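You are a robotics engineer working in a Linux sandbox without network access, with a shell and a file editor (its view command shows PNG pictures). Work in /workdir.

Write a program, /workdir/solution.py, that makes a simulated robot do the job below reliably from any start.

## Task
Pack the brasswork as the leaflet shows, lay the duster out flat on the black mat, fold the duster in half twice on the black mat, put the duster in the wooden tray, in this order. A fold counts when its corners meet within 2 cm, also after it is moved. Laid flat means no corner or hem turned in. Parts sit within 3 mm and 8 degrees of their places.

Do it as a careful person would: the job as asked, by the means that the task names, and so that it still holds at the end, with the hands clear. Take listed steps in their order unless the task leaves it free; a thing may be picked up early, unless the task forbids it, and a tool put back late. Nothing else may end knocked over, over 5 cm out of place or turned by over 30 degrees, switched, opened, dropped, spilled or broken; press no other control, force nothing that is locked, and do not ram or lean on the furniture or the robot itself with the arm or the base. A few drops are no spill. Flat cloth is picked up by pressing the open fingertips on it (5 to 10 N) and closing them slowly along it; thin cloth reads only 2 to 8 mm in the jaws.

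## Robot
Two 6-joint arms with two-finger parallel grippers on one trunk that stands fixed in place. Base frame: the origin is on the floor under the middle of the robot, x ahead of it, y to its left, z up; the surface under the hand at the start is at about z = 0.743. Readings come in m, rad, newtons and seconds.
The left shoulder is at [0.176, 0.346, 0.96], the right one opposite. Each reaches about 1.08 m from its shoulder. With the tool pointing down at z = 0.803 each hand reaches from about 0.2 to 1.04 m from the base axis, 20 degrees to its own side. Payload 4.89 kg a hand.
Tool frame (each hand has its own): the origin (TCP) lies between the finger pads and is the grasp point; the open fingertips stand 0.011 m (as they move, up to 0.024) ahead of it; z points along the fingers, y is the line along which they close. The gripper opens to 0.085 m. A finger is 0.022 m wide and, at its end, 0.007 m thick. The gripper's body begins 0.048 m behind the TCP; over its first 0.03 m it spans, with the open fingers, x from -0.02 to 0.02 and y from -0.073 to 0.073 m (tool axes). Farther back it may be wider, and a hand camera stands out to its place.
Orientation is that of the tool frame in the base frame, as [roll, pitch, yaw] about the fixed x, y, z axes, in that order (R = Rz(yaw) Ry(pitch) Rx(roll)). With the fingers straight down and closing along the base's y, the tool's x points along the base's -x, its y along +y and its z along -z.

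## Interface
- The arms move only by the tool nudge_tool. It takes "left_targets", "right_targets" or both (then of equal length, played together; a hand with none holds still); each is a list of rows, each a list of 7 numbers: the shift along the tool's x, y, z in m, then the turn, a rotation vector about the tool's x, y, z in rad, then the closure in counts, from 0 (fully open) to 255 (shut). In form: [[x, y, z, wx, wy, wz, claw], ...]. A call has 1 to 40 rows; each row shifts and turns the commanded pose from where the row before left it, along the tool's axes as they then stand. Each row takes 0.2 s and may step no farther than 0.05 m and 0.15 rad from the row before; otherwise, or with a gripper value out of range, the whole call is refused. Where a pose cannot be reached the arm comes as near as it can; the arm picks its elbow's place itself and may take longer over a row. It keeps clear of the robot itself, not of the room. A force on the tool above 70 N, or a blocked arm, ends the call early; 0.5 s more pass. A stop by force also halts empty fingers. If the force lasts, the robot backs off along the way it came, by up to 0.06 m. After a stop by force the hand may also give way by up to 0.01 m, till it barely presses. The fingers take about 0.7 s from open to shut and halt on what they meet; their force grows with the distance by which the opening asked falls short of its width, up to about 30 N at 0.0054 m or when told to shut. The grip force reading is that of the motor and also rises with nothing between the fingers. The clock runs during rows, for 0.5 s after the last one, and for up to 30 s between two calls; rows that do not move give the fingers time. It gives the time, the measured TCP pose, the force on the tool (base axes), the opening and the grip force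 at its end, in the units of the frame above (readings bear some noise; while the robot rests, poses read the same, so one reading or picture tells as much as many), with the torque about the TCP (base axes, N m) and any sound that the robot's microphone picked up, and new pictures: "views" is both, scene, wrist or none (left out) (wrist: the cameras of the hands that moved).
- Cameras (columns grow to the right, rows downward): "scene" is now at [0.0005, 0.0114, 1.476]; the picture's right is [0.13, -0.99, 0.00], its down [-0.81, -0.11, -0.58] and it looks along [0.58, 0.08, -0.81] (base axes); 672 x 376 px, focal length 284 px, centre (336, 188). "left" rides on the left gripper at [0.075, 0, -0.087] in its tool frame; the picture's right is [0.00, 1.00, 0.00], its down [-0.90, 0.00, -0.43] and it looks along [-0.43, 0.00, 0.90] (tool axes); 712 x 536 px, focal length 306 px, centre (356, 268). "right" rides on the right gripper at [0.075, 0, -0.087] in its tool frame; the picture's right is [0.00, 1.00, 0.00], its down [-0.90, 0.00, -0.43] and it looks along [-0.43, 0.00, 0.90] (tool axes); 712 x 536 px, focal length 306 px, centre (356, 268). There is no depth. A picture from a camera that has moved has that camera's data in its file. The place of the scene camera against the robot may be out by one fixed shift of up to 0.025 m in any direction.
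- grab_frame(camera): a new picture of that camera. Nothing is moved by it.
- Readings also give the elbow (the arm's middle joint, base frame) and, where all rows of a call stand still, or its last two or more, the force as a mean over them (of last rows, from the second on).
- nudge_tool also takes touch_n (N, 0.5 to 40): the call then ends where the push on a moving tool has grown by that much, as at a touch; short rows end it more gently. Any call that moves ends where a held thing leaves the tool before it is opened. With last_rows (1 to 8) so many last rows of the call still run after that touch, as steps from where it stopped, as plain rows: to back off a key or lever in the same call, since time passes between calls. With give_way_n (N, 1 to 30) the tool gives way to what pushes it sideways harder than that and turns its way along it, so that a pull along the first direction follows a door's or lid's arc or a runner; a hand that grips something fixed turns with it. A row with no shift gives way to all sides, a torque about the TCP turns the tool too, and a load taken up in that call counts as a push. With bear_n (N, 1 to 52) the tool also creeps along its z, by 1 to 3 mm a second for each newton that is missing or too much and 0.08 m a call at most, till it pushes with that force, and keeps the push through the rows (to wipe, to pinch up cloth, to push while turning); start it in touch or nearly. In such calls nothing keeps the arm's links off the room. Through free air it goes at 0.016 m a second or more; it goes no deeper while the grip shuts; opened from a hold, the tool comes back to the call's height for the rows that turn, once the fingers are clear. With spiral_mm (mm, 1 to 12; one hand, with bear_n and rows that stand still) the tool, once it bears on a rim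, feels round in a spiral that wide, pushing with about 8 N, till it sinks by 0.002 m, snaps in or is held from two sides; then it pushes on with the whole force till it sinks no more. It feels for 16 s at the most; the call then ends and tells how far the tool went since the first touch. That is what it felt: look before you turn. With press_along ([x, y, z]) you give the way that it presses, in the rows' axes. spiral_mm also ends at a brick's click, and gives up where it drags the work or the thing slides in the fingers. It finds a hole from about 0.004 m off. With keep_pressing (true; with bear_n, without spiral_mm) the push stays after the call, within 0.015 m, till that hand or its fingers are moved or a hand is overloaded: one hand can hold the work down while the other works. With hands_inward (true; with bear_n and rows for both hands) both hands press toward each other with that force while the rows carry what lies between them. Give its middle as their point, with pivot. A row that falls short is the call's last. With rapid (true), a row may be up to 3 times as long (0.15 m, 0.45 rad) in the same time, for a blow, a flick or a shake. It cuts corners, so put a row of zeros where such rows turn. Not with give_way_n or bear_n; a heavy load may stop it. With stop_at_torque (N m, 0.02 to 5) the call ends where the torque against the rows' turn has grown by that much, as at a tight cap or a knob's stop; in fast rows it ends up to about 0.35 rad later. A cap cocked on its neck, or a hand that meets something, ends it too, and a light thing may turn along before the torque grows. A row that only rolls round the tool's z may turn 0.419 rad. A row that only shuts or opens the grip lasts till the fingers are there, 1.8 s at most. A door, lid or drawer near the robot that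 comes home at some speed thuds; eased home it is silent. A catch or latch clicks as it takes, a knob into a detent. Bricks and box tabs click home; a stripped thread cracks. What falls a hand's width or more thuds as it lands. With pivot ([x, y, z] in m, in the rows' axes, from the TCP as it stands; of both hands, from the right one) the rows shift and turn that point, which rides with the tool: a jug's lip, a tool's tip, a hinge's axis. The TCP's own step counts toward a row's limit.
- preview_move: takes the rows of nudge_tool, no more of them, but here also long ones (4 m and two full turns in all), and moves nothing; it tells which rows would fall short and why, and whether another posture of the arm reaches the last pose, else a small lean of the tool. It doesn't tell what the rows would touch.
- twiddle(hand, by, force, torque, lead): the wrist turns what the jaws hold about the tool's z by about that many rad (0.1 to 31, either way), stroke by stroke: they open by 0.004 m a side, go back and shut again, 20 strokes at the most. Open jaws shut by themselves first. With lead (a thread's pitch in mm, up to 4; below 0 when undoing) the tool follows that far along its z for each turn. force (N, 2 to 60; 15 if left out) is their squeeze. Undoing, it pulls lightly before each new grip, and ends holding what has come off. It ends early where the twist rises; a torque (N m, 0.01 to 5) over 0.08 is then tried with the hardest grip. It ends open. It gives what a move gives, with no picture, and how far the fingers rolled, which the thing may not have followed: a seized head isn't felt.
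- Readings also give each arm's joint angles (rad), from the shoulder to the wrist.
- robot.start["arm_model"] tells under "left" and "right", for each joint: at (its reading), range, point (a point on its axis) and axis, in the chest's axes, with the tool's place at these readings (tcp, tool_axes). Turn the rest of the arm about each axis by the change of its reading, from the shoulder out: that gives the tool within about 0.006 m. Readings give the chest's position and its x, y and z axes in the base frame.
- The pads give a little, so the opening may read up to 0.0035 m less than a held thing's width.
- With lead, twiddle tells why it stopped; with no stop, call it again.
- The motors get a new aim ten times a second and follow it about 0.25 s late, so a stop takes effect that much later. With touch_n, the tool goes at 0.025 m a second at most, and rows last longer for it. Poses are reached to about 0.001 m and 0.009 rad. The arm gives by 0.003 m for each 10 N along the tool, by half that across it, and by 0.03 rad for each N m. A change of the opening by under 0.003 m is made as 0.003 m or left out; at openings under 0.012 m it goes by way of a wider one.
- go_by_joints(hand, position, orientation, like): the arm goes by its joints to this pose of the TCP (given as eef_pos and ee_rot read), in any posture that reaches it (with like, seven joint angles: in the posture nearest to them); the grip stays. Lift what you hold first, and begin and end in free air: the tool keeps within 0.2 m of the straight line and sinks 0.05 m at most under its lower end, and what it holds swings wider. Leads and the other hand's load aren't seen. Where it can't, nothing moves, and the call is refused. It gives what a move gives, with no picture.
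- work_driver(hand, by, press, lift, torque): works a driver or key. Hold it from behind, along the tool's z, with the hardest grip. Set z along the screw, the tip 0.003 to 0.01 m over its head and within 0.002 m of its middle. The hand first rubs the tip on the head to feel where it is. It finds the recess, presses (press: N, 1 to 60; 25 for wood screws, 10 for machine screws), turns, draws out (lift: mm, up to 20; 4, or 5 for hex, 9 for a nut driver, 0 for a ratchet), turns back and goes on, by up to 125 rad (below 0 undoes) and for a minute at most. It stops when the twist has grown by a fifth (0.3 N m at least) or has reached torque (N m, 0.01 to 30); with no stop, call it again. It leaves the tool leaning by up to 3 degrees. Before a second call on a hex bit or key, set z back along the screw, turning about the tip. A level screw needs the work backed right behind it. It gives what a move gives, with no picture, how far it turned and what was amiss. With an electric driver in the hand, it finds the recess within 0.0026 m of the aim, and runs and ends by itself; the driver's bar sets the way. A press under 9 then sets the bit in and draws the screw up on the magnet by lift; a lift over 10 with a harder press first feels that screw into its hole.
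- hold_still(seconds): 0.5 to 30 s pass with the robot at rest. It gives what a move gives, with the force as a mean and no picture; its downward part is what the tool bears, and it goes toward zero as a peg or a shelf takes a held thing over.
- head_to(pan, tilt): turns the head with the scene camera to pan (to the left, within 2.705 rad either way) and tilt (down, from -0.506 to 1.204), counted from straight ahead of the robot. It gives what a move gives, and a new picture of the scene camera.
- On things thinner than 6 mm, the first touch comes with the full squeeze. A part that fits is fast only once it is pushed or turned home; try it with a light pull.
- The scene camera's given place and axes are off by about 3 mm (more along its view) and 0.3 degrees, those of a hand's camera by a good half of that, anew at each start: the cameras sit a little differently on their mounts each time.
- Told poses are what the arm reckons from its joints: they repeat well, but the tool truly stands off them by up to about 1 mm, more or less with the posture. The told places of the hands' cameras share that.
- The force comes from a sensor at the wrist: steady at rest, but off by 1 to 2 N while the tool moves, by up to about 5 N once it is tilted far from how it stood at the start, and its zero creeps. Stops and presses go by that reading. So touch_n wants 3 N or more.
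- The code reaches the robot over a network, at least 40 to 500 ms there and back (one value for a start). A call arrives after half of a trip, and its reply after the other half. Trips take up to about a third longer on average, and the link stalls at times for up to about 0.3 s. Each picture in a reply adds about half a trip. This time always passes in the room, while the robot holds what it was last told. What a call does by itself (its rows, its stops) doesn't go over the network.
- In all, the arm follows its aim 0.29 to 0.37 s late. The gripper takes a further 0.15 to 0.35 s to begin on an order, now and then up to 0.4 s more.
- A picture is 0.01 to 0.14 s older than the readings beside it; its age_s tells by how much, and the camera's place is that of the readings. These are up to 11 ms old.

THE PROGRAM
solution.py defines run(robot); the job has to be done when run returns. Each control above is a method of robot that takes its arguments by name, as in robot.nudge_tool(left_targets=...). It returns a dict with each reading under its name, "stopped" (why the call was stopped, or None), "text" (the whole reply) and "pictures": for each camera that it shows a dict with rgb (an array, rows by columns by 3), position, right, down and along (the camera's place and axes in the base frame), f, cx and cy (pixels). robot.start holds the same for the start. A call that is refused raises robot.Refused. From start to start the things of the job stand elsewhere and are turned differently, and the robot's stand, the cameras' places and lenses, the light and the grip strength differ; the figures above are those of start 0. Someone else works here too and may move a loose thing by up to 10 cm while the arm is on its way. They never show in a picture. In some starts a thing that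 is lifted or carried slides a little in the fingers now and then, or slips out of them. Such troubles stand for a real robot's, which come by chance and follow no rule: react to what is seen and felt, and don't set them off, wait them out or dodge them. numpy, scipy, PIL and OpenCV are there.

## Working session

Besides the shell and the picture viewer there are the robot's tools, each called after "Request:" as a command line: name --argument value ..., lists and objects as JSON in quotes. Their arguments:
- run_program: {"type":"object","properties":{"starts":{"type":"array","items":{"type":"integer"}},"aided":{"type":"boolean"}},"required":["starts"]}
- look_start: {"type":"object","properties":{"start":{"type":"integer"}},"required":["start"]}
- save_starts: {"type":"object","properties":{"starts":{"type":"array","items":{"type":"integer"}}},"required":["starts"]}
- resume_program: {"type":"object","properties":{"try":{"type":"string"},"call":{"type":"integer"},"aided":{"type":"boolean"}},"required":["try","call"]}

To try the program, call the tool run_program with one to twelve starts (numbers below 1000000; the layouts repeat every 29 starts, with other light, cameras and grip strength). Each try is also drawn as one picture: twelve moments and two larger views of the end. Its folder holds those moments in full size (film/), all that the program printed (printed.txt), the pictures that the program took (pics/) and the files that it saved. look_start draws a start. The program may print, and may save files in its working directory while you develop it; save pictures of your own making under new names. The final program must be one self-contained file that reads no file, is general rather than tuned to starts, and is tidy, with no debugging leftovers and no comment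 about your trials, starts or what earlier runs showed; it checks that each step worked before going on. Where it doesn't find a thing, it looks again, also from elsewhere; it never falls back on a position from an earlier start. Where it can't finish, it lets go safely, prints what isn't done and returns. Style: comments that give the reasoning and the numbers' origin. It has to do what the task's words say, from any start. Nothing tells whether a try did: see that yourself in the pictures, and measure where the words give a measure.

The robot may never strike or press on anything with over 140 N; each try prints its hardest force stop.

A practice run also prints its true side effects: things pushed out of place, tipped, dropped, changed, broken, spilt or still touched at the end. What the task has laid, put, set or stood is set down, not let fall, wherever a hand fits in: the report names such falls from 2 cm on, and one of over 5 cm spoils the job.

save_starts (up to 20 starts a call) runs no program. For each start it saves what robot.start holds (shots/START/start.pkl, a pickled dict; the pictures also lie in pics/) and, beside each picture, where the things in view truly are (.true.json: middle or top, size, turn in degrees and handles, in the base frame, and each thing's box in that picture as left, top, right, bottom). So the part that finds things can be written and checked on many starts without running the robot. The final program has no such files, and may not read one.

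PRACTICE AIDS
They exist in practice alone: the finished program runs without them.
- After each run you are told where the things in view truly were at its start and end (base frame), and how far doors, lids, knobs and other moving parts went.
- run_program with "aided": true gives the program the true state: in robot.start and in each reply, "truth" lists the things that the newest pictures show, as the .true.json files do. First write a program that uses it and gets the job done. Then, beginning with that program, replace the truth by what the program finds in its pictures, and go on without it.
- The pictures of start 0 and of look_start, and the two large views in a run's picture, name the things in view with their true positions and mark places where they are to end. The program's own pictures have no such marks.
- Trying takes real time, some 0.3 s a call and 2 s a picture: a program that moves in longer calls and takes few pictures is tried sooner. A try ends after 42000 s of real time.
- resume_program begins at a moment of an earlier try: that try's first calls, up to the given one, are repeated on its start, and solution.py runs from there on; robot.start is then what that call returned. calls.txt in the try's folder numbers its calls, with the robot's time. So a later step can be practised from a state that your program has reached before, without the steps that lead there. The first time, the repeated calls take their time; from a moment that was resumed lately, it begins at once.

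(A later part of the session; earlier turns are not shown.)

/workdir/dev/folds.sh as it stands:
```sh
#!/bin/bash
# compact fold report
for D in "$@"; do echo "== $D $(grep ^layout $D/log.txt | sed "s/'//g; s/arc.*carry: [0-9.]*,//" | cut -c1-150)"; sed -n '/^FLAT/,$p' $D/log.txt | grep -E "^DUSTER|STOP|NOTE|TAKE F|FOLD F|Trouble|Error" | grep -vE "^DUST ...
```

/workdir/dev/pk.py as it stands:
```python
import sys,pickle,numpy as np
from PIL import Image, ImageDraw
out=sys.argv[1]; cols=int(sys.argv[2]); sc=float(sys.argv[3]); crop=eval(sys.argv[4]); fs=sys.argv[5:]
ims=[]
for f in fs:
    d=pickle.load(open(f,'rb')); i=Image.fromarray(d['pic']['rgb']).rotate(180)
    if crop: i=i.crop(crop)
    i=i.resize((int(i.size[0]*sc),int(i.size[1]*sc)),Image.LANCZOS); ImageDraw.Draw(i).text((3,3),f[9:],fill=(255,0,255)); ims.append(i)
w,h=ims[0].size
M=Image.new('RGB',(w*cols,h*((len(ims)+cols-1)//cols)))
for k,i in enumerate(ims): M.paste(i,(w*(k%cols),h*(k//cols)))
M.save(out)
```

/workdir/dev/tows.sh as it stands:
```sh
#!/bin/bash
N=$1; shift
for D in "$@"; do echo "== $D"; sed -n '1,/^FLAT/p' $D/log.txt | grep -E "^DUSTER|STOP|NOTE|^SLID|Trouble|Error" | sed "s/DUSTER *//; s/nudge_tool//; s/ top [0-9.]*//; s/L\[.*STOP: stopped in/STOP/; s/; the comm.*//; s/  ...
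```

```bash
cd /workdir; sed -i 's/s\/arc.\*carry: \[0-9.\]\*,\/\/"/s\/release.*high: [0-9.]*,\/\/"/' dev/folds.sh; sed -i 's/(carried|half)/(taken|half)/' dev/folds.sh; dev/folds.sh runs/018_start{3,8,11,15,23,28}; dev/folds.sh runs/018_start{0,19,20,22} | cut -c1-130
```

```text
== runs/018_start3 layout 3 {lean: 0,  push: 0.05, tab: 0.033}
  [442,148,744] [445,-234,744] [824,-237,744] [817,146,744]
 carried v10 [442,148,744] [447,-235,744] [475,-231,755] [472,139,752] MISS 03:32 12:30
v12 [442,148,744] [447,-235,744] [454,-231,760] [453,141,761] open 0.51 MISS 03:21 12:18
  [442,148,744] [447,-235,744] [447,-231,758] [447,141,758] MISS 03:16 12:15
  #60  {'bear_n': 7}: left hand out of reach, approached as far as the arm can: row 4 (row 4: joint 3 at its end (1 is at the shoulder); short by 0.0 
 carried v17 [443,147,744] [563,-65,752] [446,114,758] [448,139,751] MISS 03:12 12:214 01:244 23:26 max 244
v19 [443,147,744] [565,-65,754] [447,140,763] [447,139,747] open 0.26 MISS 03:9 12:237 01:245 23:16 max 245
  [443,147,744] [570,-39,767] [445,158,756] [448,140,746] MISS 03:9 12:234 01:226 23:21 max 234
== runs/018_start8 layout 8 {lean: 0.8,  push: 0.03, tab: 0.033}
  [391,142,744] [403,-241,744] [782,-233,744] [767,148,744]
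 carried v10 [391,142,744] [404,-241,744] [439,-235,753] [421,138,756] MISS 03:33 12:37
v12 [391,141,744] [404,-241,744] [438,-230,774] [414,136,764] open 0.52 MISS 03:31 12:47
  #52  : right hand out of reach, approached as far as the arm can: row 3 (row 3: the arm would meet the robot's body; short by 0.01 m and 0.0 rad)
  [391,141,744] [404,-241,744] [418,-237,761] [405,138,760] MISS 03:21 12:22
 carried v17 [391,141,744] [398,107,755] [397,113,761] [398,136,749] MISS 03:10 12:9 01:36 23:26 max 36
v19 [391,141,744] [399,118,766] [396,126,766] [398,136,750] open 0.26 MISS 03:10 12:9 01:33 23:19 max 33
  [391,141,744] [399,119,766] [395,132,762] [398,137,748] MISS 03:9 12:14 01:32 23:15 max 32
== runs/018_start11 layout 11 {lean: 0.5,  push: 0.03, tab: 0.033}
  [444,191,744] [453,-187,744] [829,-187,746] [817,194,744]
 carried v11 [444,191,744] [453,-187,744] [488,-183,758] [474,181,753] MISS 03:33 12:38
v13 [444,191,744] [453,-187,744] [458,-185,758] [454,182,760] open 0.51 MISS 03:21 12:15
  [444,191,744] [453,-187,744] [458,-185,758] [454,182,760] MISS 03:21 12:15
 carried v18 [444,191,744] [560,27,763] [450,151,762] [449,181,752] MISS 03:14 12:166 01:202 23:32 max 202
v20 [444,191,744] [560,27,759] [442,179,762] [448,181,746] open 0.26 MISS 03:11 12:192 01:201 23:17 max 201
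  [444,191,744] [560,27,759] [442,180,762] [448,181,747] MISS 03:11 12:193 01:201 23:16 max 201
== runs/018_start15 layout 15 {lean: -0.4,  push: 0.05, tab: 0.033}
  [396,242,744] [404,-138,744] [782,-133,744] [765,248,744]
 carried v14 [396,242,744] [404,-138,744] [435,-129,756] [423,233,754] MISS 03:30 12:34
v16 [396,242,744] [404,-138,744] [426,-134,753] [418,237,763] open 0.48 MISS 03:29 12:24
  [396,242,744] [404,-138,744] [372,-126,754] [391,236,756] MISS 03:14 12:36
 carried v21 [395,242,744] [527,44,755] [397,210,758] [389,238,755] MISS 03:13 12:211 01:238 23:29 max 238
v23 [396,242,744] [526,43,754] [397,229,763] [388,239,751] open 0.26 MISS 03:11 12:227 01:238 23:18 max 240
  [396,242,744] [536,108,762] [387,274,756] [387,239,744] MISS 03:9 12:223 01:195 23:37 max 223
== runs/018_start23 layout 23 {lean: 0.3,  push: 0, tab: 0.033}
  [497,239,744] [501,-137,744] [875,-135,744] [863,242,756]
 carried v15 [497,239,744] [501,-137,744] [534,-129,755] [525,230,755] MISS 03:31 12:36
v17 [497,239,744] [501,-137,744] [532,-127,768] [506,231,763] open 0.5 MISS 03:22 12:40
  [497,239,744] [500,-137,744] [506,-132,760] [506,231,763] MISS 03:22 12:18
 carried v22 [497,239,744] [601,37,765] [503,199,763] [499,233,754] MISS 03:12 12:189 01:228 23:35 max 228
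v24 [497,239,744] [601,37,764] [498,234,761] [497,233,751] open 0.26 MISS 03:9 12:222 01:228 23:10 max 228
  [497,239,744] [601,37,764] [498,234,761] [497,233,751] MISS 03:9 12:222 01:228 23:10 max 228
== runs/018_start28 layout 28 {lean: 0.5,  push: 0.03, tab: 0.042}
  [391,192,744] [401,-189,744] [779,-186,745] [768,197,744]
 carried v11 [392,192,744] [401,-189,744] [441,-181,754] [429,184,754] MISS 03:39 12:42
v13 [392,192,744] [401,-189,744] [419,-183,760] [410,184,760] open 0.52 MISS 03:25 12:25
  [392,192,744] [401,-189,744] [419,-183,760] [408,184,759] MISS 03:23 12:25
 carried v18 [393,192,744] [402,154,762] [418,161,773] [407,183,757] MISS 03:21 12:21 01:43 23:29 max 49
v20 [392,192,744] [396,148,770] [421,179,771] [402,183,753] open 0.26 MISS 03:16 12:40 01:51 23:26 max 51
  [393,192,744] [391,167,760] [416,189,746] [400,183,749] MISS 03:12 12:36 01:30 23:17 max 36
== runs/018_start0 layout 0 {lean: 0,  push: 0.05, tab: 0.025}
  [342,241,744] [354,-140,744] [728,-137,744] [717,245,744]
  #56  {'bear_n': 7} STOP row 4 (left hand): the held thing left the tool
TAKE False 
FOLD False 
  [493,67,744] [365,-159,744] [480,-437,746] [690,-254,741] MISS 03:377 12:301
  #64  : left hand out of reach, approached as far as the arm can: row 18 (row 18: joint 3 at its end (1 is at the shoulder); shor
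TAKE False 
FOLD False 
  [493,67,744] [365,-159,744] [480,-437,746] [690,-254,741] MISS 03:377 12:301
== runs/018_start19 layout 19 {lean: 0,  push: 0.05, tab: 0.042}
  [442,191,744] [450,-188,744] [828,-186,744] [815,196,744]
 carried v11 [442,191,744] [452,-189,744] [489,-184,754] [477,183,754] MISS 03:37 12:39
v13 [442,191,744] [452,-189,744] [482,-182,766] [458,184,762] open 0.51 MISS 03:25 12:38
  [442,191,744] [452,-189,744] [452,-187,756] [450,185,758] MISS 03:17 12:12
TAKE False 
FOLD False 
  [397,-45,743] [475,-250,741] [572,-504,749] [436,-216,754] MISS 03:176 12:272 01:219 23:319 max 491
== runs/018_start20 layout 20 {lean: 0.3,  push: 0.03, tab: 0.018}
  [448,197,744] [453,-183,744] [830,-183,744] [820,199,744]
TAKE False 
FOLD False 
  [448,197,744] [453,-183,744] [826,-179,744] [798,195,746]
  #62  : left hand out of reach, approached as far as the arm can: row 8 (row 8: joint 3 at its end (1 is at the shoulder); short 
TAKE False 
FOLD False 
  [448,197,744] [453,-183,744] [826,-179,744] [798,195,746]
== runs/018_start22 layout 22 {lean: 0.5,  push: 0.03, tab: 0.025}
  [393,242,744] [402,-140,744] [780,-135,744] [768,246,744]
  #52  {'bear_n': 7} STOP row 6 (left hand): the held thing left the tool
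TAKE False 
FOLD False 
  [547,69,744] [424,-168,744] [555,-447,746] [731,-258,741] MISS 03:375 12:308
  #60   STOP row 18 (right hand): the arm was blocked (forearm on something outside)
TAKE False 
FOLD False 
  [547,69,744] [424,-168,744] [555,-447,746] [731,-258,741] MISS 03:375 12:308
```

```bash
cd /workdir; python dev/pk.py dev/m.png 4 0.9 "(180,60,540,400)" runs/018_start3/v{07,08,09,10,11,12,14,15,16,17,18,19}.pkl
```

```text
(no output)
```

View /workdir/dev/m.png

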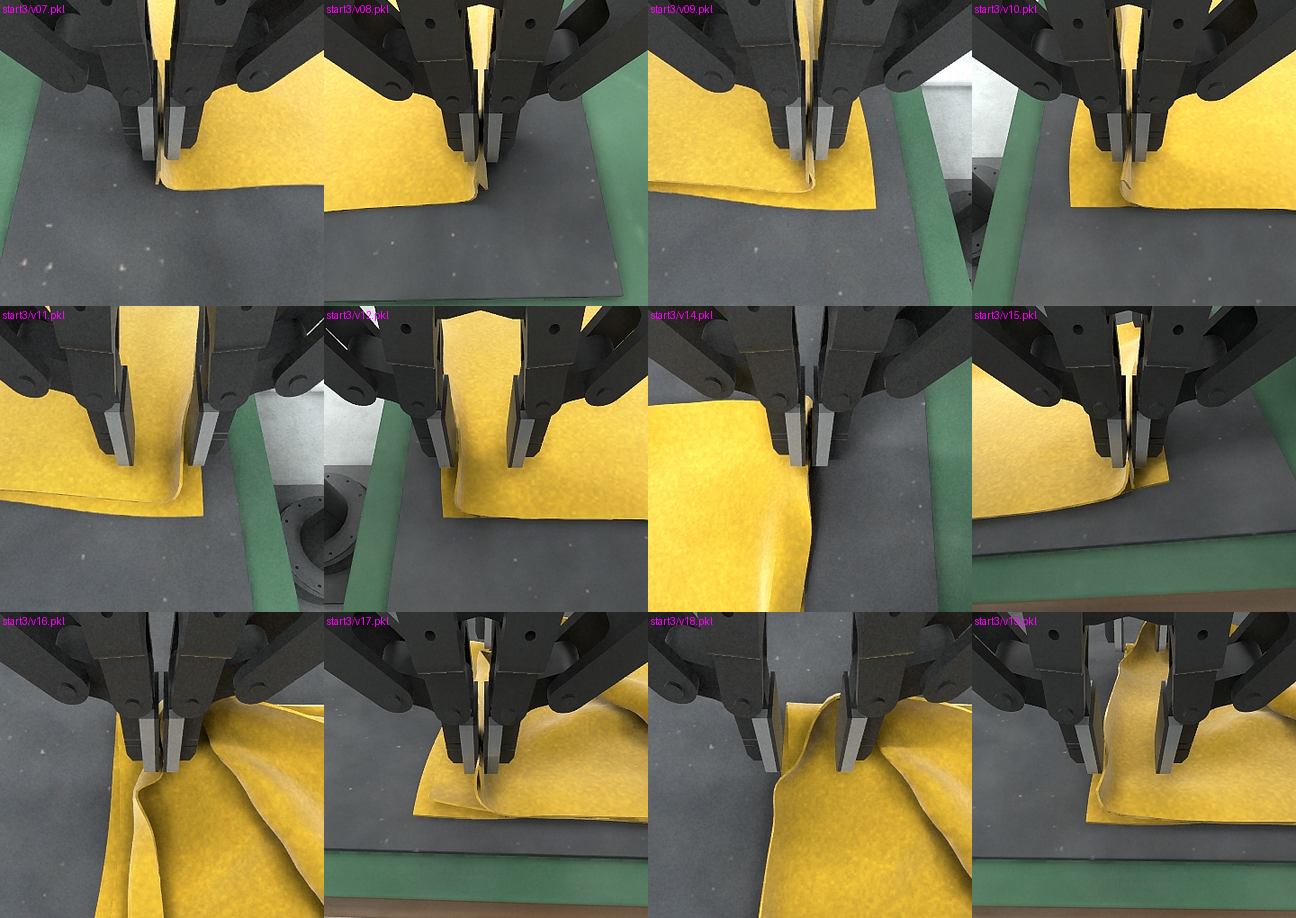

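```bash
cd /workdir; for n in 3 8 28 11; do echo == $n; sed -n '/^FLAT/,$p' runs/018_start$n/log.txt | grep -A1 "bear_n" | grep -v "^--" | sed "s/nudge_tool {'bear_n': 7}//; s/ t=.*//; s/'//g" | paste - - | cut -c1-220; done; sed -n '/^FLAT/,$p' runs/018_start22/log.txt | head -12 | cut -c1-200
```

```text
== 3
  #39  L[8] [0.8084 0.1183 0.7657] F[1.1, 0.9, 7.5] gap 0.0423 R[8] [ 0.8134 -0.2072  0.7657] F[-1.7, -0.2, 8.2] gap 0.0428	    torque {l: [-0.03, 0.32, 0.01], r: [-0.06, 0.05, -0.01]}
  #40  L[6] [0.7974 0.118  0.7679] F[1.0, 0.0, 6.6] gap 0.0205 R[6] [ 0.8034 -0.208   0.7677] F[0.5, 2.7, 7.8] gap 0.0207	    torque {l: [0.11, 0.06, -0.02], r: [-0.06, 0.06, -0.04]}
  #41  L[6] [0.7906 0.1186 0.7678] F[3.7, -1.0, 5.4] gap 0.0032 R[6] [ 0.797  -0.2095  0.7677] F[2.9, 2.9, 5.2] gap 0.0028	    torque {l: [0.12, -0.11, -0.03], r: [-0.08, -0.11, 0.02]}
  #58  L[8] [ 0.6132 -0.2442  0.7712] F[-0.2, -0.2, 7.2] gap 0.0428 R[8] [ 0.4693 -0.2288  0.7682] F[-4.2, -0.9, 8.1] gap 0.0428	    torque {l: [0.24, -0.03, -0.01], r: [-0.02, 0.11, -0.02]}
  #59  L[6] [ 0.6125 -0.2356  0.77  ] F[0.0, -4.3, 6.6] gap 0.0216 R[6] [ 0.4679 -0.2209  0.7703] F[-1.3, -5.3, 6.1] gap 0.0207	    torque {l: [-0.02, -0.18, -0.04], r: [-0.08, 0.04, 0.0]}
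  #60  L[6] [ 0.6126 -0.2294  0.77  ] F[1.5, -5.9, 6.2] gap 0.0085 R[6] [ 0.4664 -0.2137  0.7722] F[1.1, -0.4, 2.9] gap 0.0064	    torque {l: [-0.03, -0.02, -0.05], r: [0.02, 0.14, 0.03]}
== 8
  #39  L[8] [0.7554 0.1186 0.7655] F[-1.3, 0.9, 8.5] gap 0.0428 R[8] [ 0.7649 -0.2065  0.7656] F[-0.1, -1.0, 7.0] gap 0.0420	    torque {l: [0.0, 0.06, 0.01], r: [0.09, 0.19, 0.02]}
  #40  L[6] [0.7447 0.119  0.7679] F[0.1, -2.1, 7.4] gap 0.0181 R[6] [ 0.7552 -0.2065  0.7674] F[0.4, -2.5, 8.1] gap 0.0199	    torque {l: [-0.03, 0.14, 0.06], r: [-0.13, 0.08, 0.04]}
  #41  L[6] [0.7402 0.1198 0.7675] F[4.1, -0.3, 5.1] gap 0.0027 R[6] [ 0.7475 -0.2047  0.7676] F[2.9, -0.1, 4.0] gap 0.0023	    torque {l: [-0.08, -0.12, 0.0], r: [-0.03, -0.09, 0.03]}
  #58  L[8] [ 0.5698 -0.2381  0.7679] F[0.4, 1.6, 7.3] gap 0.0424 R[8] [ 0.4244 -0.2264  0.7683] F[-3.0, -0.7, 6.7] gap 0.0428	    torque {l: [-0.18, -0.16, 0.02], r: [0.06, 0.12, 0.02]}
  #59  L[6] [ 0.5696 -0.2314  0.7698] F[0.4, -4.7, 5.7] gap 0.0216 R[6] [ 0.4236 -0.2168  0.7701] F[-1.1, -1.5, 8.1] gap 0.0208	    torque {l: [-0.3, -0.08, 0.0], r: [0.12, 0.05, 0.01]}
  #60  L[6] [ 0.5694 -0.2247  0.7703] F[-0.1, -4.1, 7.9] gap 0.0061 R[6] [ 0.4221 -0.2132  0.77  ] F[2.4, -1.5, 6.8] gap 0.0044	    torque {l: [-0.22, -0.18, 0.0], r: [-0.05, 0.13, 0.01]}
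== 28
  #50  L[8] [0.7538 0.1678 0.7645] F[-1.0, 0.7, 6.7] gap 0.0516 R[8] [ 0.7625 -0.1585  0.7639] F[0.1, -0.6, 6.8] gap 0.0521	    torque {l: [0.03, 0.07, 0.02], r: [0.01, 0.13, 0.04]}
  #51  L[6] [0.7427 0.1681 0.7675] F[0.5, -2.0, 7.8] gap 0.0257 R[6] [ 0.75   -0.1584  0.7671] F[1.3, 0.1, 5.6] gap 0.0252	    torque {l: [0.02, 0.16, 0.03], r: [-0.01, 0.12, 0.0]}
  #52  L[6] [0.7333 0.1692 0.7678] F[3.9, 0.6, 5.8] gap 0.0024 R[6] [ 0.7415 -0.1584  0.7673] F[6.2, 0.7, 6.8] gap 0.0024	    torque {l: [0.0, -0.06, -0.01], r: [-0.08, 0.03, 0.04]}
  #69  L[8] [ 0.5723 -0.1867  0.7667] F[0.6, -0.2, 7.2] gap 0.0521 R[8] [ 0.4253 -0.1727  0.7663] F[-2.9, -0.2, 7.8] gap 0.0521	    torque {l: [-0.2, 0.0, 0.0], r: [-0.16, 0.14, -0.04]}
  #70  L[6] [ 0.5738 -0.1779  0.7699] F[-1.4, -8.3, 8.9] gap 0.0264 R[6] [ 0.4224 -0.1626  0.7694] F[1.1, -7.9, 7.2] gap 0.0264	    torque {l: [-0.35, 0.04, -0.07], r: [-0.16, -0.05, 0.09]}
  #71  L[6] [ 0.574  -0.1666  0.7701] F[-0.4, -5.7, 6.8] gap 0.0043 R[6] [ 0.421  -0.1526  0.7695] F[2.3, -1.5, 3.1] gap 0.0029	    torque {l: [-0.06, 0.08, 0.0], r: [0.09, 0.0, 0.05]}
== 11
  #50  L[8] [0.8078 0.167  0.7659] F[-1.5, -0.9, 7.9] gap 0.0429 R[8] [ 0.8179 -0.1589  0.7659] F[-1.7, 0.2, 7.2] gap 0.0424	    torque {l: [0.27, 0.16, 0.03], r: [-0.19, 0.09, 0.02]}
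  #51  L[6] [0.7982 0.1661 0.7679] F[0.7, -0.1, 6.3] gap 0.0200 R[6] [ 0.8083 -0.1587  0.7679] F[2.1, 1.7, 6.5] gap 0.0208	    torque {l: [0.19, 0.02, -0.01], r: [0.03, 0.18, -0.01]}
  #52  L[6] [0.7912 0.1656 0.7676] F[4.1, -1.8, 5.5] gap 0.0032 R[6] [ 0.8018 -0.1593  0.7681] F[5.5, 0.7, 5.7] gap 0.0029	    torque {l: [0.29, -0.07, -0.06], r: [-0.05, -0.13, 0.07]}
  #69  L[8] [ 0.6212 -0.1912  0.768 ] F[1.3, -1.2, 6.5] gap 0.0429 R[8] [ 0.4793 -0.1764  0.7682] F[-3.7, -1.0, 7.6] gap 0.0429	    torque {l: [-0.01, 0.01, 0.01], r: [-0.11, 0.17, -0.03]}
  #70  L[6] [ 0.6234 -0.1853  0.7701] F[0.2, -7.6, 7.1] gap 0.0221 R[6] [ 0.478  -0.1712  0.7702] F[0.7, -7.2, 7.9] gap 0.0211	    torque {l: [-0.04, -0.06, -0.06], r: [-0.05, 0.05, 0.07]}
  #71  L[6] [ 0.6235 -0.1774  0.7728] F[1.2, -4.7, 6.6] gap 0.0035 R[6] [ 0.4773 -0.1622  0.7695] F[-0.2, -3.0, 5.5] gap 0.0024	    torque {l: [0.21, 0.28, 0.05], r: [-0.04, 0.1, 0.08]}
FLAT
DUSTER  [393,242,744] [402,-140,744] [780,-135,744] [768,246,744] top 0.745 open 1.0
  #49 nudge_tool  L[16] [0.765  0.2182 0.7711] F[-0.5, 0.1, -0.3] gap 0.0340 R[16] [ 0.773  -0.1075  0.7703] F[0.0, -0.5, 0.2] gap 0.0340 t=100.9
  #50 nudge_tool {'bear_n': 7} L[8] [0.7651 0.2183 0.767 ] F[-0.9, 0.0, 7.6] gap 0.0345 R[8] [ 0.7728 -0.1075  0.7675] F[0.7, 0.0, 7.3] gap 0.0345 t=103.6
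    torque {'l': [0.06, 0.13, 0.0], 'r': [0.03, 0.1, 0.01]}
  #51 nudge_tool {'bear_n': 7} L[6] [0.7573 0.2178 0.7678] F[2.1, 0.6, 5.7] gap 0.0180 R[6] [ 0.7648 -0.1067  0.7689] F[2.6, -0.7, 5.6] gap 0.0168 t=105.8
    torque {'l': [0.02, -0.02, 0.0], 'r': [-0.02, 0.09, -0.01]}
  #52 nudge_tool {'bear_n': 7} L[6] [0.7515 0.2175 0.7687] F[-0.5, -0.3, 1.1] gap 0.0000 R[6] [ 0.7584 -0.1075  0.7691] F[1.4, 0.1, 1.4] gap 0.0020 t=108.5 STOP: stopped in row 6 (left hand): the held
    torque {'l': [-0.05, -0.15, 0.01], 'r': [0.03, 0.14, -0.03]}
  #53 nudge_tool  L[2] [0.7514 0.2175 0.7683] F[-0.1, 0.5, -0.1] gap 0.0000 R[2] [ 0.7583 -0.1075  0.7694] F[-0.1, -0.9, 1.9] gap 0.0015 t=110.8
TAKE False 
FOLD False 
```

```bash
cd /workdir; dev/tows.sh 12 runs/018_start{5,8,15,20,23}; dev/tows.sh 22 runs/018_start26; grep -h -B3 -A1 "force on the t" runs/018_start{0,3,20,26}/log.txt | grep -E "STOP" | cut -c1-230
```

```text
== runs/018_start5
[630,-171,744] [649,-521,741] [1027,-516,741] [1006,-137,741] open 1.0
 lift 0 [.0025 .07  ]  [ .7602 -.133   .839 ]
[694,-38,744] [655,-371,746] [974,-408,742] [938,-64,741] open .68 MISS 03:245 12:321
 {l: ([.703,-.072],[.757,.133]),r: ([.872,-.097],[.927,.116])}  True {l: [-.35,.45,.82],r: [-.28,-.49,.83]}
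[742,163,744] [644,-199,771] [1014,-231,741] [992,150,741] open .86
 {l: ([.967,.123],[1.007,.154]),r: ([.985,-.205],[1.048,-.172])}  False {l: [-.15,.0,.99],r: [.0,-.01,1.0]}
 {l: ([.983,.107],[1.024,.139]),r: ([.985,-.205],[1.048,-.172])}  True {l: [-.55,-.12,.83],r: [-.56,-.05,.83]}
[727,157,744] [700,-222,743] [1077,-197,741] [1025,180,741] open .93
 {l: ([1.003,.15],[1.045,.168])}  False {l: [-.15,-.0,.99]}
    raise Trouble("the duster lies where the hands cant draw it")
<run_path>.Trouble: the duster lies where the hands cant draw it
== runs/018_start8
[607,-258,752] [673,-625,741] [1045,-565,741] [978,-189,741] open 1.0
 {l: ([.634,-.264],[.699,.069]),r: ([.899,-.24],[.964,.048])}  True {l: [-.42,.37,.83],r: [-.5,-.25,.83]}
[672,77,744] [684,-304,741] [1062,-298,741] [1049,84,741] open 1.0
 {l: ([.698,.055],[.416,.06]),r: ([.707,-.26],[.418,-.254])}  True {l: [-.28,.1,.96],r: [-.29,-.02,.96]}
[394,82,744] [399,-298,741] [778,-301,741] [773,82,744] open 1.0
 {l: ([.417,.056],[.411,.124]),r: ([.745,.053],[.739,.121])}  True {l: [-.26,.15,.95],r: [-.2,.21,.96]}
[391,142,744] [403,-241,744] [782,-233,744] [767,148,744] open 1.0
== runs/018_start15
[579,-204,748] [675,-554,741] [1041,-461,741] [940,-93,741] open 1.0
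 lift 0 [.0169 .0922]  [ .7162 -.1232  .8381]
[620,-99,744] [637,-377,741] [943,-419,741] [894,-77,741] open .63 MISS 03:275 12:309
 {l: ([.643,-.113],[.701,.124]),r: ([.868,-.114],[.926,.116])}  True {l: [-.31,.47,.83],r: [-.46,-.33,.82]}
[686,145,750] [644,-226,741] [1021,-226,741] [949,149,741] open .85
 {l: ([.932,.121],[.987,.15]),r: ([.989,-.203],[1.038,-.176])}  True {l: [-.35,-.26,.9],r: [-.43,-.04,.9]}
[683,145,745] [690,-236,741] [1066,-199,741] [1000,174,741] open .94
 {l: ([.982,.145],[1.018,.153]),r: ([1.035,-.178],[1.041,-.174])}  False {l: [-.15,-.01,.99],r: [-.0,-.0,1.0]}
 {l: ([.996,.146],[1.032,.153]),r: ([1.035,-.163],[1.042,-.159])}  False {l: [-.15,-.01,.99],r: [-.0,-.0,1.0]}
 {l: ([.989,.116],[1.023,.123]),r: ([1.035,-.178],[1.041,-.174])}  True {l: [-.55,.1,.83],r: [-.54,.17,.83]}
[681,145,744] [696,-231,741] [1072,-200,741] [1033,178,741] open .98
 {l: ([.704,.118],[.732,.147])}  True {l: [-.02,.29,.96]}
== runs/018_start20
[643,-254,762] [680,-621,740] [1057,-587,741] [1010,-208,741] open 1.0
 lift 0 [.0055 .0849]  [ .7673 -.167   .8367]
[691,-91,746] [696,-463,771] [983,-491,741] [952,-121,741] open .7
 {l: ([.71,-.117],[.766,.124]),r: ([.887,-.156],[.943,.086])}  True {l: [-.33,.46,.82],r: [-.47,-.3,.83]}
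[751,147,752] [672,-226,744] [1048,-257,741] [1005,123,741] open .87
 {l: ([.768,.121],[.518,.121]),r: ([.701,-.206],[.473,-.209])}  True {l: [-.29,.06,.96],r: [-.3,-.04,.95]}
[500,145,744] [450,-231,744] [815,-286,741] [873,92,741] open 1.0
 {l: ([.518,.114],[.464,.172]),r: ([.824,.065],[.774,.167])}   #45  {bear_n: 7,press_along: [.29552020666133966,.0,.9553364891256061]} STOP row 3 (lef
 True {l: [-.28,.1,.96],r: [-.27,.12,.95]}
[448,197,744] [453,-183,744] [830,-183,744] [820,199,744] open 1.0
== runs/018_start23
[718,-172,766] [679,-540,741] [1054,-584,727] [1087,-208,741] open 1.0
 lift 0 [.0044 .0699]  [ .8063 -.1289  .8399]
[729,-91,744] [676,-363,746] [997,-488,741] [1036,-113,741] open .78
 {l: ([.744,-.111],[.763,.064]),r: ([.935,-.145],[.957,.065])}  True {l: [-.34,.45,.83],r: [-.32,-.47,.82]}
[758,84,744] [746,-297,767] [1105,-267,741] [1053,109,741] open .92
 {l: ([.773,.052],[.807,.138])}  True {l: [-.13,.27,.96]}
[792,163,751] [742,-193,785] [1079,-270,741] [1053,109,741] open .86
 lift 3 [.0806 .0659]  #54  : left hand out of reach,approached as far as the arm can: row 7 (row 7: joint 3 at its end (1 is at the shoulder); short 
  [1.0598 .1216 .8396]
[792,164,744] [748,-209,760] [1118,-202,741] [1089,165,742] open .93
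 lift 3 [.0441 .0221]  #63  {bear_n: 7}: left hand out of reach,approached as far as the arm can: row 1 (row 1: joint 3 at its end (1 is at the should
  #64  {bear_n: 7}: left hand out of reach,approached as far as the arm can: row 1 (row 1: joint 3 at its end (1 is at the shoulder); short by .001 m 
== runs/018_start26
[481,-262,746] [615,-583,703] [965,-470,741] [818,-118,741] open 1.0
 lift 0 [.0299 .1451]  [ .6433 -.0994  .8398]
[541,-54,744] [548,-376,743] [847,-410,741] [769,-79,741] open .63 MISS 03:229 12:301
 {l: ([.561,-.08],[.623,.15]),r: ([.762,-.112],[.823,.116])}  True {l: [-.16,.25,.96],r: [-.02,-.29,.96]}
[611,167,757] [546,-198,746] [881,-229,741] [830,145,741] open .75
 {l: ([.64,.137],[.394,.163]),r: ([.578,-.165],[.351,-.142])}  True {l: [-.29,.07,.96],r: [-.28,-.07,.96]}
[381,185,757] [328,-176,748] [700,-216,741] [716,164,742] open .95
 {l: ([.397,.147],[.335,.206]),r: ([.676,.133],[.615,.216])}  True {l: [-.3,-.01,.96],r: [-.29,.08,.95]}
[314,234,748] [321,-141,748] [694,-129,744] [654,247,744] open .98
 lift 3 [. .]  [.6455 .2305 .8332]
[312,239,744] [364,-124,748] [733,-62,741] [647,259,744] open .94
 {l: ([.343,.214],[.318,.219]),r: ([.385,-.1],[.324,-.098])}   #70  {bear_n: 7,press_along: [.29552020666133966,.0,.9553364891256061]} STOP row 3 (rig
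 True {l: [-.24,-.16,.96],r: [-.26,-.14,.96]}
[287,244,744] [314,-119,748] [688,-94,744] [652,260,744] open .97
 {l: ([.636,.237],[.647,.261])}  True {l: [-.07,.29,.95]}
[290,250,744] [320,-115,748] [693,-86,744] [652,275,744] open .98
 lift 3 [. .]  [.6402 .2592 .8392]
[318,280,744] [376,-85,748] [743,-10,741] [646,274,744] open .91
 {l: ([.397,-.056],[.329,-.147]),r: ([.683,-.001],[.619,-.117])}  True {l: [-.29,-.03,.96],r: [-.27,-.11,.96]}
[278,207,744] [310,-170,748] [679,-129,744] [624,220,774] open .98
 {l: ([.625,.209],[.636,.222])}  True {l: [-.06,.29,.96]}
[278,207,744] [313,-167,748] [681,-126,744] [641,245,760] open 1.0
  #39 nudge_tool {'bear_n': 7, 'press_along': [0.29552020666133966, 0.0, 0.9553364891256061]} L[6] [0.3667 0.1536 0.771 ] F[-0.9, 1.1, -0.3] gap 0.0000 R[6] [0.6969 0.153  0.7713] F[-1.2, 0.1, 0.6] gap 0.0000 t=76.7 STOP: stopped 
  #32 nudge_tool {'bear_n': 7, 'press_along': [0.29552020666133966, 0.0, 0.9553364891256061]} L[3] [0.4661 0.0497 0.7703] F[-0.9, 1.4, 7.3] gap 0.0000 R[3] [0.7973 0.0461 0.7702] F[-2.3, -1.3, 6.1] gap 0.0000 t=52.2 STOP: stopped 
  #45 nudge_tool {'bear_n': 7, 'press_along': [0.29552020666133966, 0.0, 0.9553364891256061]} L[3] [0.5182 0.1141 0.7709] F[-0.2, 0.2, 0.4] gap 0.0000 R[3] [0.8277 0.0635 0.7707] F[-0.6, 0.1, 0.2] gap 0.0000 t=82.9 STOP: stopped i
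  #70 nudge_tool {'bear_n': 7, 'press_along': [0.29552020666133966, 0.0, 0.9553364891256061]} L[3] [0.3452 0.214  0.7739] F[3.7, -2.0, 4.3] gap 0.0000 R[3] [ 0.386  -0.1003  0.7731] F[1.3, 0.0, 1.3] gap 0.0000 t=131.1 STOP: stoppe
  #149 nudge_tool {'bear_n': 7} R[6] [ 0.3361 -0.1234  0.7697] F[0.3, -0.7, 1.1] gap 0.0175 t=272.2 STOP: stopped in row 1 (right hand): the force on the tool passed its limit at 80 N (the readings are from after the
```

```bash
cd /workdir; for n in 0 3 20; do grep -B3 -A2 "force on the t" runs/018_start$n/log.txt | grep -v torque | sed "s/nudge_tool//; s/'press_along.*\]}/}/" | cut -c1-290; echo; done; grep -c . runs/018_start0/calls.txt; sed -n 37,41p runs/018_start0/calls.txt | cut -c1-300; for D in runs/01[4678]_*; do grep -H "force on the t" $D/log.txt | sed "s/nudge_tool//; s/'press_along.*\]}/PA}/; s/ [LR]\[.*STOP: stopped in//; s/the force on the tool passed its limit//; s/(the read.*//" | cut -c6-120; done
```

```text
  #36   L[15] [0.3692 0.1524 0.7788] F[-0.4, 0.8, 0.3] gap 0.0000 R[15] [0.6962 0.1541 0.7779] F[-0.1, -0.1, 0.1] gap 0.0000 t=72.0
  #37   L[4] [0.3687 0.1526 0.7706] F[-0.5, 0.9, 0.4] gap 0.0000 R[4] [0.6976 0.153  0.7711] F[-0.7, 0.2, 0.0] gap 0.0000 t=73.9
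  #38  {'bear_n': 7, } L[3] [0.3675 0.1537 0.7701] F[1.5, -0.4, 0.3] gap 0.0000 R[3] [0.6975 0.1531 0.7703] F[-6.3, -4.9, 12.4] gap 0.0000 t=75.5
  #39  {'bear_n': 7, } L[6] [0.3667 0.1536 0.771 ] F[-0.9, 1.1, -0.3] gap 0.0000 R[6] [0.6969 0.153  0.7713] F[-1.2, 0.1, 0.6] gap 0.0000 t=76.7 STOP: stopped in row 1 (left hand): the force on the tool passed its limit at 84 N (the readings are from after the 
  #40   L[2] [0.3684 0.1537 0.8387] F[-0.1, 1.2, -0.3] gap 0.0000 R[2] [0.6978 0.1524 0.8379] F[-0.5, 0.0, -0.5] gap 0.0000 t=78.2
SLID True {'l': [-0.11, 0.28, 0.95], 'r': [-0.23, 0.19, 0.95]}

  #29 preview_move  PREVIEW every row is in reach
  #30   L[15] [0.4675 0.0489 0.7791] F[0.4, 0.6, 0.4] gap 0.0000 R[15] [0.7977 0.0463 0.7791] F[-0.4, -0.3, 0.3] gap 0.0000 t=48.6
  #31   L[5] [0.4678 0.0485 0.7711] F[1.0, 0.9, 0.4] gap 0.0000 R[5] [0.7973 0.046  0.7706] F[-0.6, -0.1, 0.5] gap 0.0000 t=50.4
  #32  {'bear_n': 7, } L[3] [0.4661 0.0497 0.7703] F[-0.9, 1.4, 7.3] gap 0.0000 R[3] [0.7973 0.0461 0.7702] F[-2.3, -1.3, 6.1] gap 0.0000 t=52.2 STOP: stopped in row 3 (left hand): the force on the tool passed its limit at 87 N (the readings are from after the 
  #33  {'bear_n': 7, } L[6] [0.4652 0.1162 0.7702] F[1.2, -4.3, 6.3] gap 0.0000 R[6] [0.7945 0.1131 0.7702] F[0.3, -4.5, 6.4] gap 0.0000 t=54.1
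  #34   L[2] [0.4644 0.1175 0.8382] F[0.7, 0.9, -0.7] gap 0.0000 R[2] [0.7935 0.1148 0.836 ] F[-0.2, -0.1, -0.1] gap 0.0000 t=55.2

  #42 preview_move  PREVIEW every row is in reach
  #43   L[15] [0.5205 0.1134 0.7783] F[-0.4, 0.8, -1.1] gap 0.0000 R[15] [0.8262 0.0643 0.7792] F[0.5, 0.2, -1.0] gap 0.0000 t=79.3
  #44   L[5] [0.5201 0.1137 0.7717] F[-0.5, 0.3, -1.0] gap 0.0000 R[5] [0.8274 0.0635 0.7708] F[-0.2, 0.1, -0.3] gap 0.0000 t=81.1
  #45  {'bear_n': 7, } L[3] [0.5182 0.1141 0.7709] F[-0.2, 0.2, 0.4] gap 0.0000 R[3] [0.8277 0.0635 0.7707] F[-0.6, 0.1, 0.2] gap 0.0000 t=82.9 STOP: stopped in row 3 (left hand): the force on the tool passed its limit at 90 N (the readings are from after the 
  #46  {'bear_n': 7, } L[8] [0.4691 0.169  0.7698] F[0.8, -4.6, 6.9] gap 0.0000 R[8] [0.7789 0.1639 0.7704] F[2.1, -4.8, 6.4] gap 0.0000 t=85.3
  #47   L[2] [0.4678 0.1705 0.8372] F[-0.2, 0.2, -1.4] gap 0.0000 R[2] [0.7776 0.1651 0.835 ] F[-0.1, 0.3, -1.1] gap 0.0000 t=86.5

71
37 73.9 s nudge_tool
38 75.5 s nudge_tool
39 76.7 s nudge_tool
40 78.2 s nudge_tool
41 78.6 s preview_move
016_start0/log.txt:  #32  {'bear_n': 7, PA} row 5 (right hand):  at 79 N 
016_start11/log.txt:  #30  {'bear_n': 7, PA} row 5 (right hand):  at 85 N 
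016_start28/log.txt:  #30  {'bear_n': 7, PA} row 5 (right hand):  at 96 N 
016_start5/log.txt:  #44  {'bear_n': 7, PA} row 3 (left hand):  at 85 N 
016_start5/log.txt:SLID stopped in row 3 (left hand):  at 85 N 
016_start5/log.txt:  #50  {'bear_n': 7, PA} row 4 (left hand):  at 103 N 
016_start5/log.txt:SLID stopped in row 4 (left hand):  at 103 N 
016_start5/log.txt:  #63  {'bear_n': 7, PA} row 4 (left hand):  at 90 N 
016_start5/log.txt:SLID stopped in row 4 (left hand):  at 90 N 
016_start5/log.txt:  #69  {'bear_n': 7, PA} row 4 (left hand):  at 103 N 
016_start5/log.txt:SLID stopped in row 4 (left hand):  at 103 N 
016_start5/log.txt:  #75  {'bear_n': 7, PA} row 5 (left hand):  at 99 N 
016_start5/log.txt:SLID stopped in row 5 (left hand):  at 99 N 
016_start5/log.txt:  #88  {'bear_n': 7, PA} row 5 (left hand):  at 95 N 
016_start5/log.txt:SLID stopped in row 5 (left hand):  at 95 N 
016_start9/log.txt:  #31  {'bear_n': 7, PA} row 4 (left hand):  at 88 N 
016_start9/log.txt:SLID stopped in row 4 (left hand):  at 88 N 
016_start9/log.txt:  #71  {'bear_n': 7, PA} row 5 (right hand):  at 91 N 
017_start3/log.txt:  #41  {'bear_n': 7} row 4 (right hand):  at 77 N 
018_start0/log.txt:  #39  {'bear_n': 7, PA} row 1 (left hand):  at 84 N 
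018_start20/log.txt:  #45  {'bear_n': 7, PA} row 3 (left hand):  at 90 N 
018_start26/log.txt:  #70  {'bear_n': 7, PA} row 3 (right hand):  at 86 N 
018_start26/log.txt:  #149  {'bear_n': 7} row 1 (right hand):  at 80 N 
018_start3/log.txt:  #32  {'bear_n': 7, PA} row 3 (left hand):  at 87 N 
```

```bash
cd /workdir; python dev/pk.py dev/m.png 3 1.0 "(130,200,580,536)" runs/018_start3/v13.pkl runs/018_start8/v13.pkl runs/018_start28/v14.pkl runs/018_start8/v20.pkl runs/018_start28/v21.pkl runs/018_start3/v20.pkl; for n in 3 8 11 15 23 28; do sed -n '/^FLAT/,$p' runs/018_start$n/log.txt | grep -B4 "DUSTER taken" | grep nudge | grep -o "gap [0-9.]*" | tr '\n' ' '; echo; done
```

```text
gap 0.0023 gap 0.0023 gap 0.0028 gap 0.0023 
gap 0.0023 gap 0.0023 gap 0.0023 gap 0.0044 
gap 0.0024 gap 0.0024 gap 0.0045 gap 0.0024 
gap 0.0022 gap 0.0022 gap 0.0048 gap 0.0022 
gap 0.0030 gap 0.0022 gap 0.0022 gap 0.0030 
gap 0.0024 gap 0.0024 gap 0.0060 gap 0.0029 
```

View /workdir/dev/m.png

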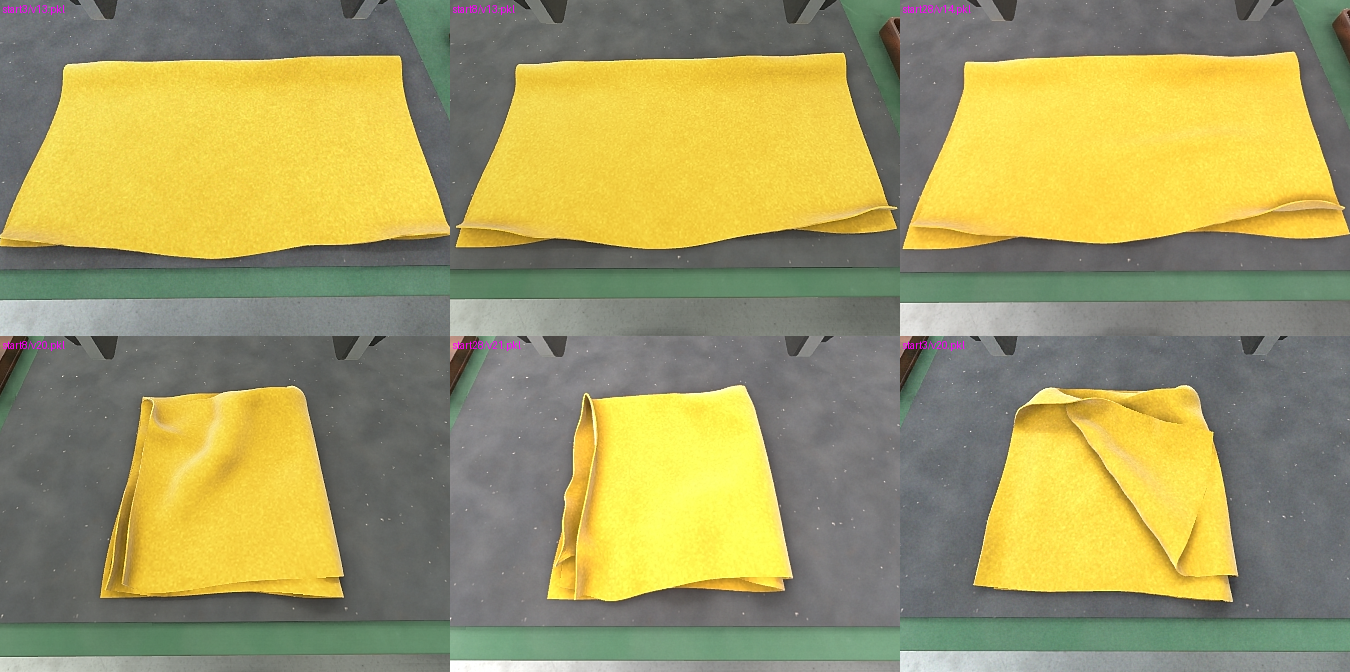

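```bash
cd /workdir; for n in 3 11 15 23 19 8 28; do echo == $n; sed -n '/^FOLD True/,$p' runs/018_start$n/log.txt | grep -E "^SEE|^DUSTER" | head -3 | cut -c1-90; done; python dev/pk.py dev/m.png 4 0.9 "(180,120,540,400)" runs/018_start11/v16.pkl runs/018_start15/v19.pkl runs/018_start23/v20.pkl runs/018_start8/v15.pkl runs/018_start28/v16.pkl runs/018_start11/v15.pkl runs/018_start8/v14.pkl runs/018_start28/v15.pkl;  sed -n '/^FOLD True/,$p' runs/018_start19/log.txt | grep -E "bear|torque" | cut -c1-200
```

```text
== 3
SEE v13 [439,148] [446,-240] [637,-258] [626,144] area 0.522 yaw -0.00
DUSTER  [442,148,744] [447,-235,744] [447,-231,758] [447,141,758] top 0.761 open 0.51 MISS
DUSTER taken v15 [443,147,744] [454,-228,744] [449,-210,747] [453,138,758] top 0.763 open 
== 11
SEE v14 [443,189] [456,-187] [647,-206] [628,188] area 0.499 yaw 0.01
DUSTER  [444,191,744] [453,-187,744] [458,-185,758] [454,182,760] top 0.761 open 0.51 MISS
DUSTER taken v16 [444,191,744] [455,-160,744] [459,-166,744] [458,180,760] top 0.767 open 
== 15
SEE v17 [391,243] [374,-132] [578,-157] [580,239] area 0.521 yaw -0.04
DUSTER  [396,242,744] [404,-138,744] [372,-126,754] [391,236,756] top 0.76 open 0.52 MISS 
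DUSTER taken v19 [396,242,744] [409,-138,744] [380,-101,745] [391,236,756] top 0.763 open 
== 23
SEE v18 [495,240] [500,-138] [688,-158] [675,241] area 0.499 yaw -0.00
DUSTER  [497,239,744] [500,-137,744] [506,-132,760] [506,231,763] top 0.763 open 0.5 MISS 
DUSTER taken v20 [497,239,744] [504,-108,744] [507,-118,745] [510,230,763] top 0.763 open 
== 19
SEE v14 [442,187] [453,-197] [644,-211] [628,187] area 0.512 yaw 0.01
DUSTER  [442,191,744] [452,-189,744] [452,-187,756] [450,185,758] top 0.76 open 0.51 MISS 
SEE v16 [400,-47] [575,-508] [625,-499] [418,-48] area 0.321 yaw 0.38
== 8
SEE v13 [389,143] [401,-240] [593,-252] [577,145] area 0.506 yaw 0.02
DUSTER  [391,141,744] [404,-241,744] [418,-237,761] [405,138,760] top 0.762 open 0.52 MISS
DUSTER taken v15 [391,141,744] [409,-207,745] [408,-210,753] [407,135,760] top 0.765 open 
== 28
SEE v14 [390,193] [400,-190] [597,-202] [583,196] area 0.511 yaw 0.01
DUSTER  [392,192,744] [401,-189,744] [419,-183,760] [408,184,759] top 0.761 open 0.52 MISS
DUSTER taken v16 [393,192,744] [408,-147,750] [424,-149,762] [410,183,759] top 0.768 open 
  #69 nudge_tool {'bear_n': 7} L[8] [ 0.6185 -0.1944  0.767 ] F[1.2, -0.1, 6.6] gap 0.0512 R[8] [ 0.4771 -0.1798  0.7662] F[-2.7, -0.1, 6.3] gap 0.0516 t=113.2
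    torque {'l': [-0.07, -0.05, -0.02], 'r': [-0.12, 0.09, -0.01]}
  #70 nudge_tool {'bear_n': 7} L[6] [ 0.6196 -0.1853  0.7699] F[1.3, -6.5, 8.6] gap 0.0264 R[6] [ 0.4756 -0.1703  0.7693] F[0.5, -6.6, 9.6] gap 0.0248 t=115.3
    torque {'l': [-0.25, -0.12, -0.01], 'r': [-0.13, -0.08, 0.05]}
  #71 nudge_tool {'bear_n': 7} L[6] [ 0.6201 -0.1727  0.7694] F[1.8, -1.8, 4.5] gap 0.0000 R[6] [ 0.4727 -0.1609  0.771 ] F[0.0, 0.1, 3.7] gap 0.0024 t=117.9
    torque {'l': [-0.07, 0.04, 0.04], 'r': [-0.17, 0.05, 0.0]}
```

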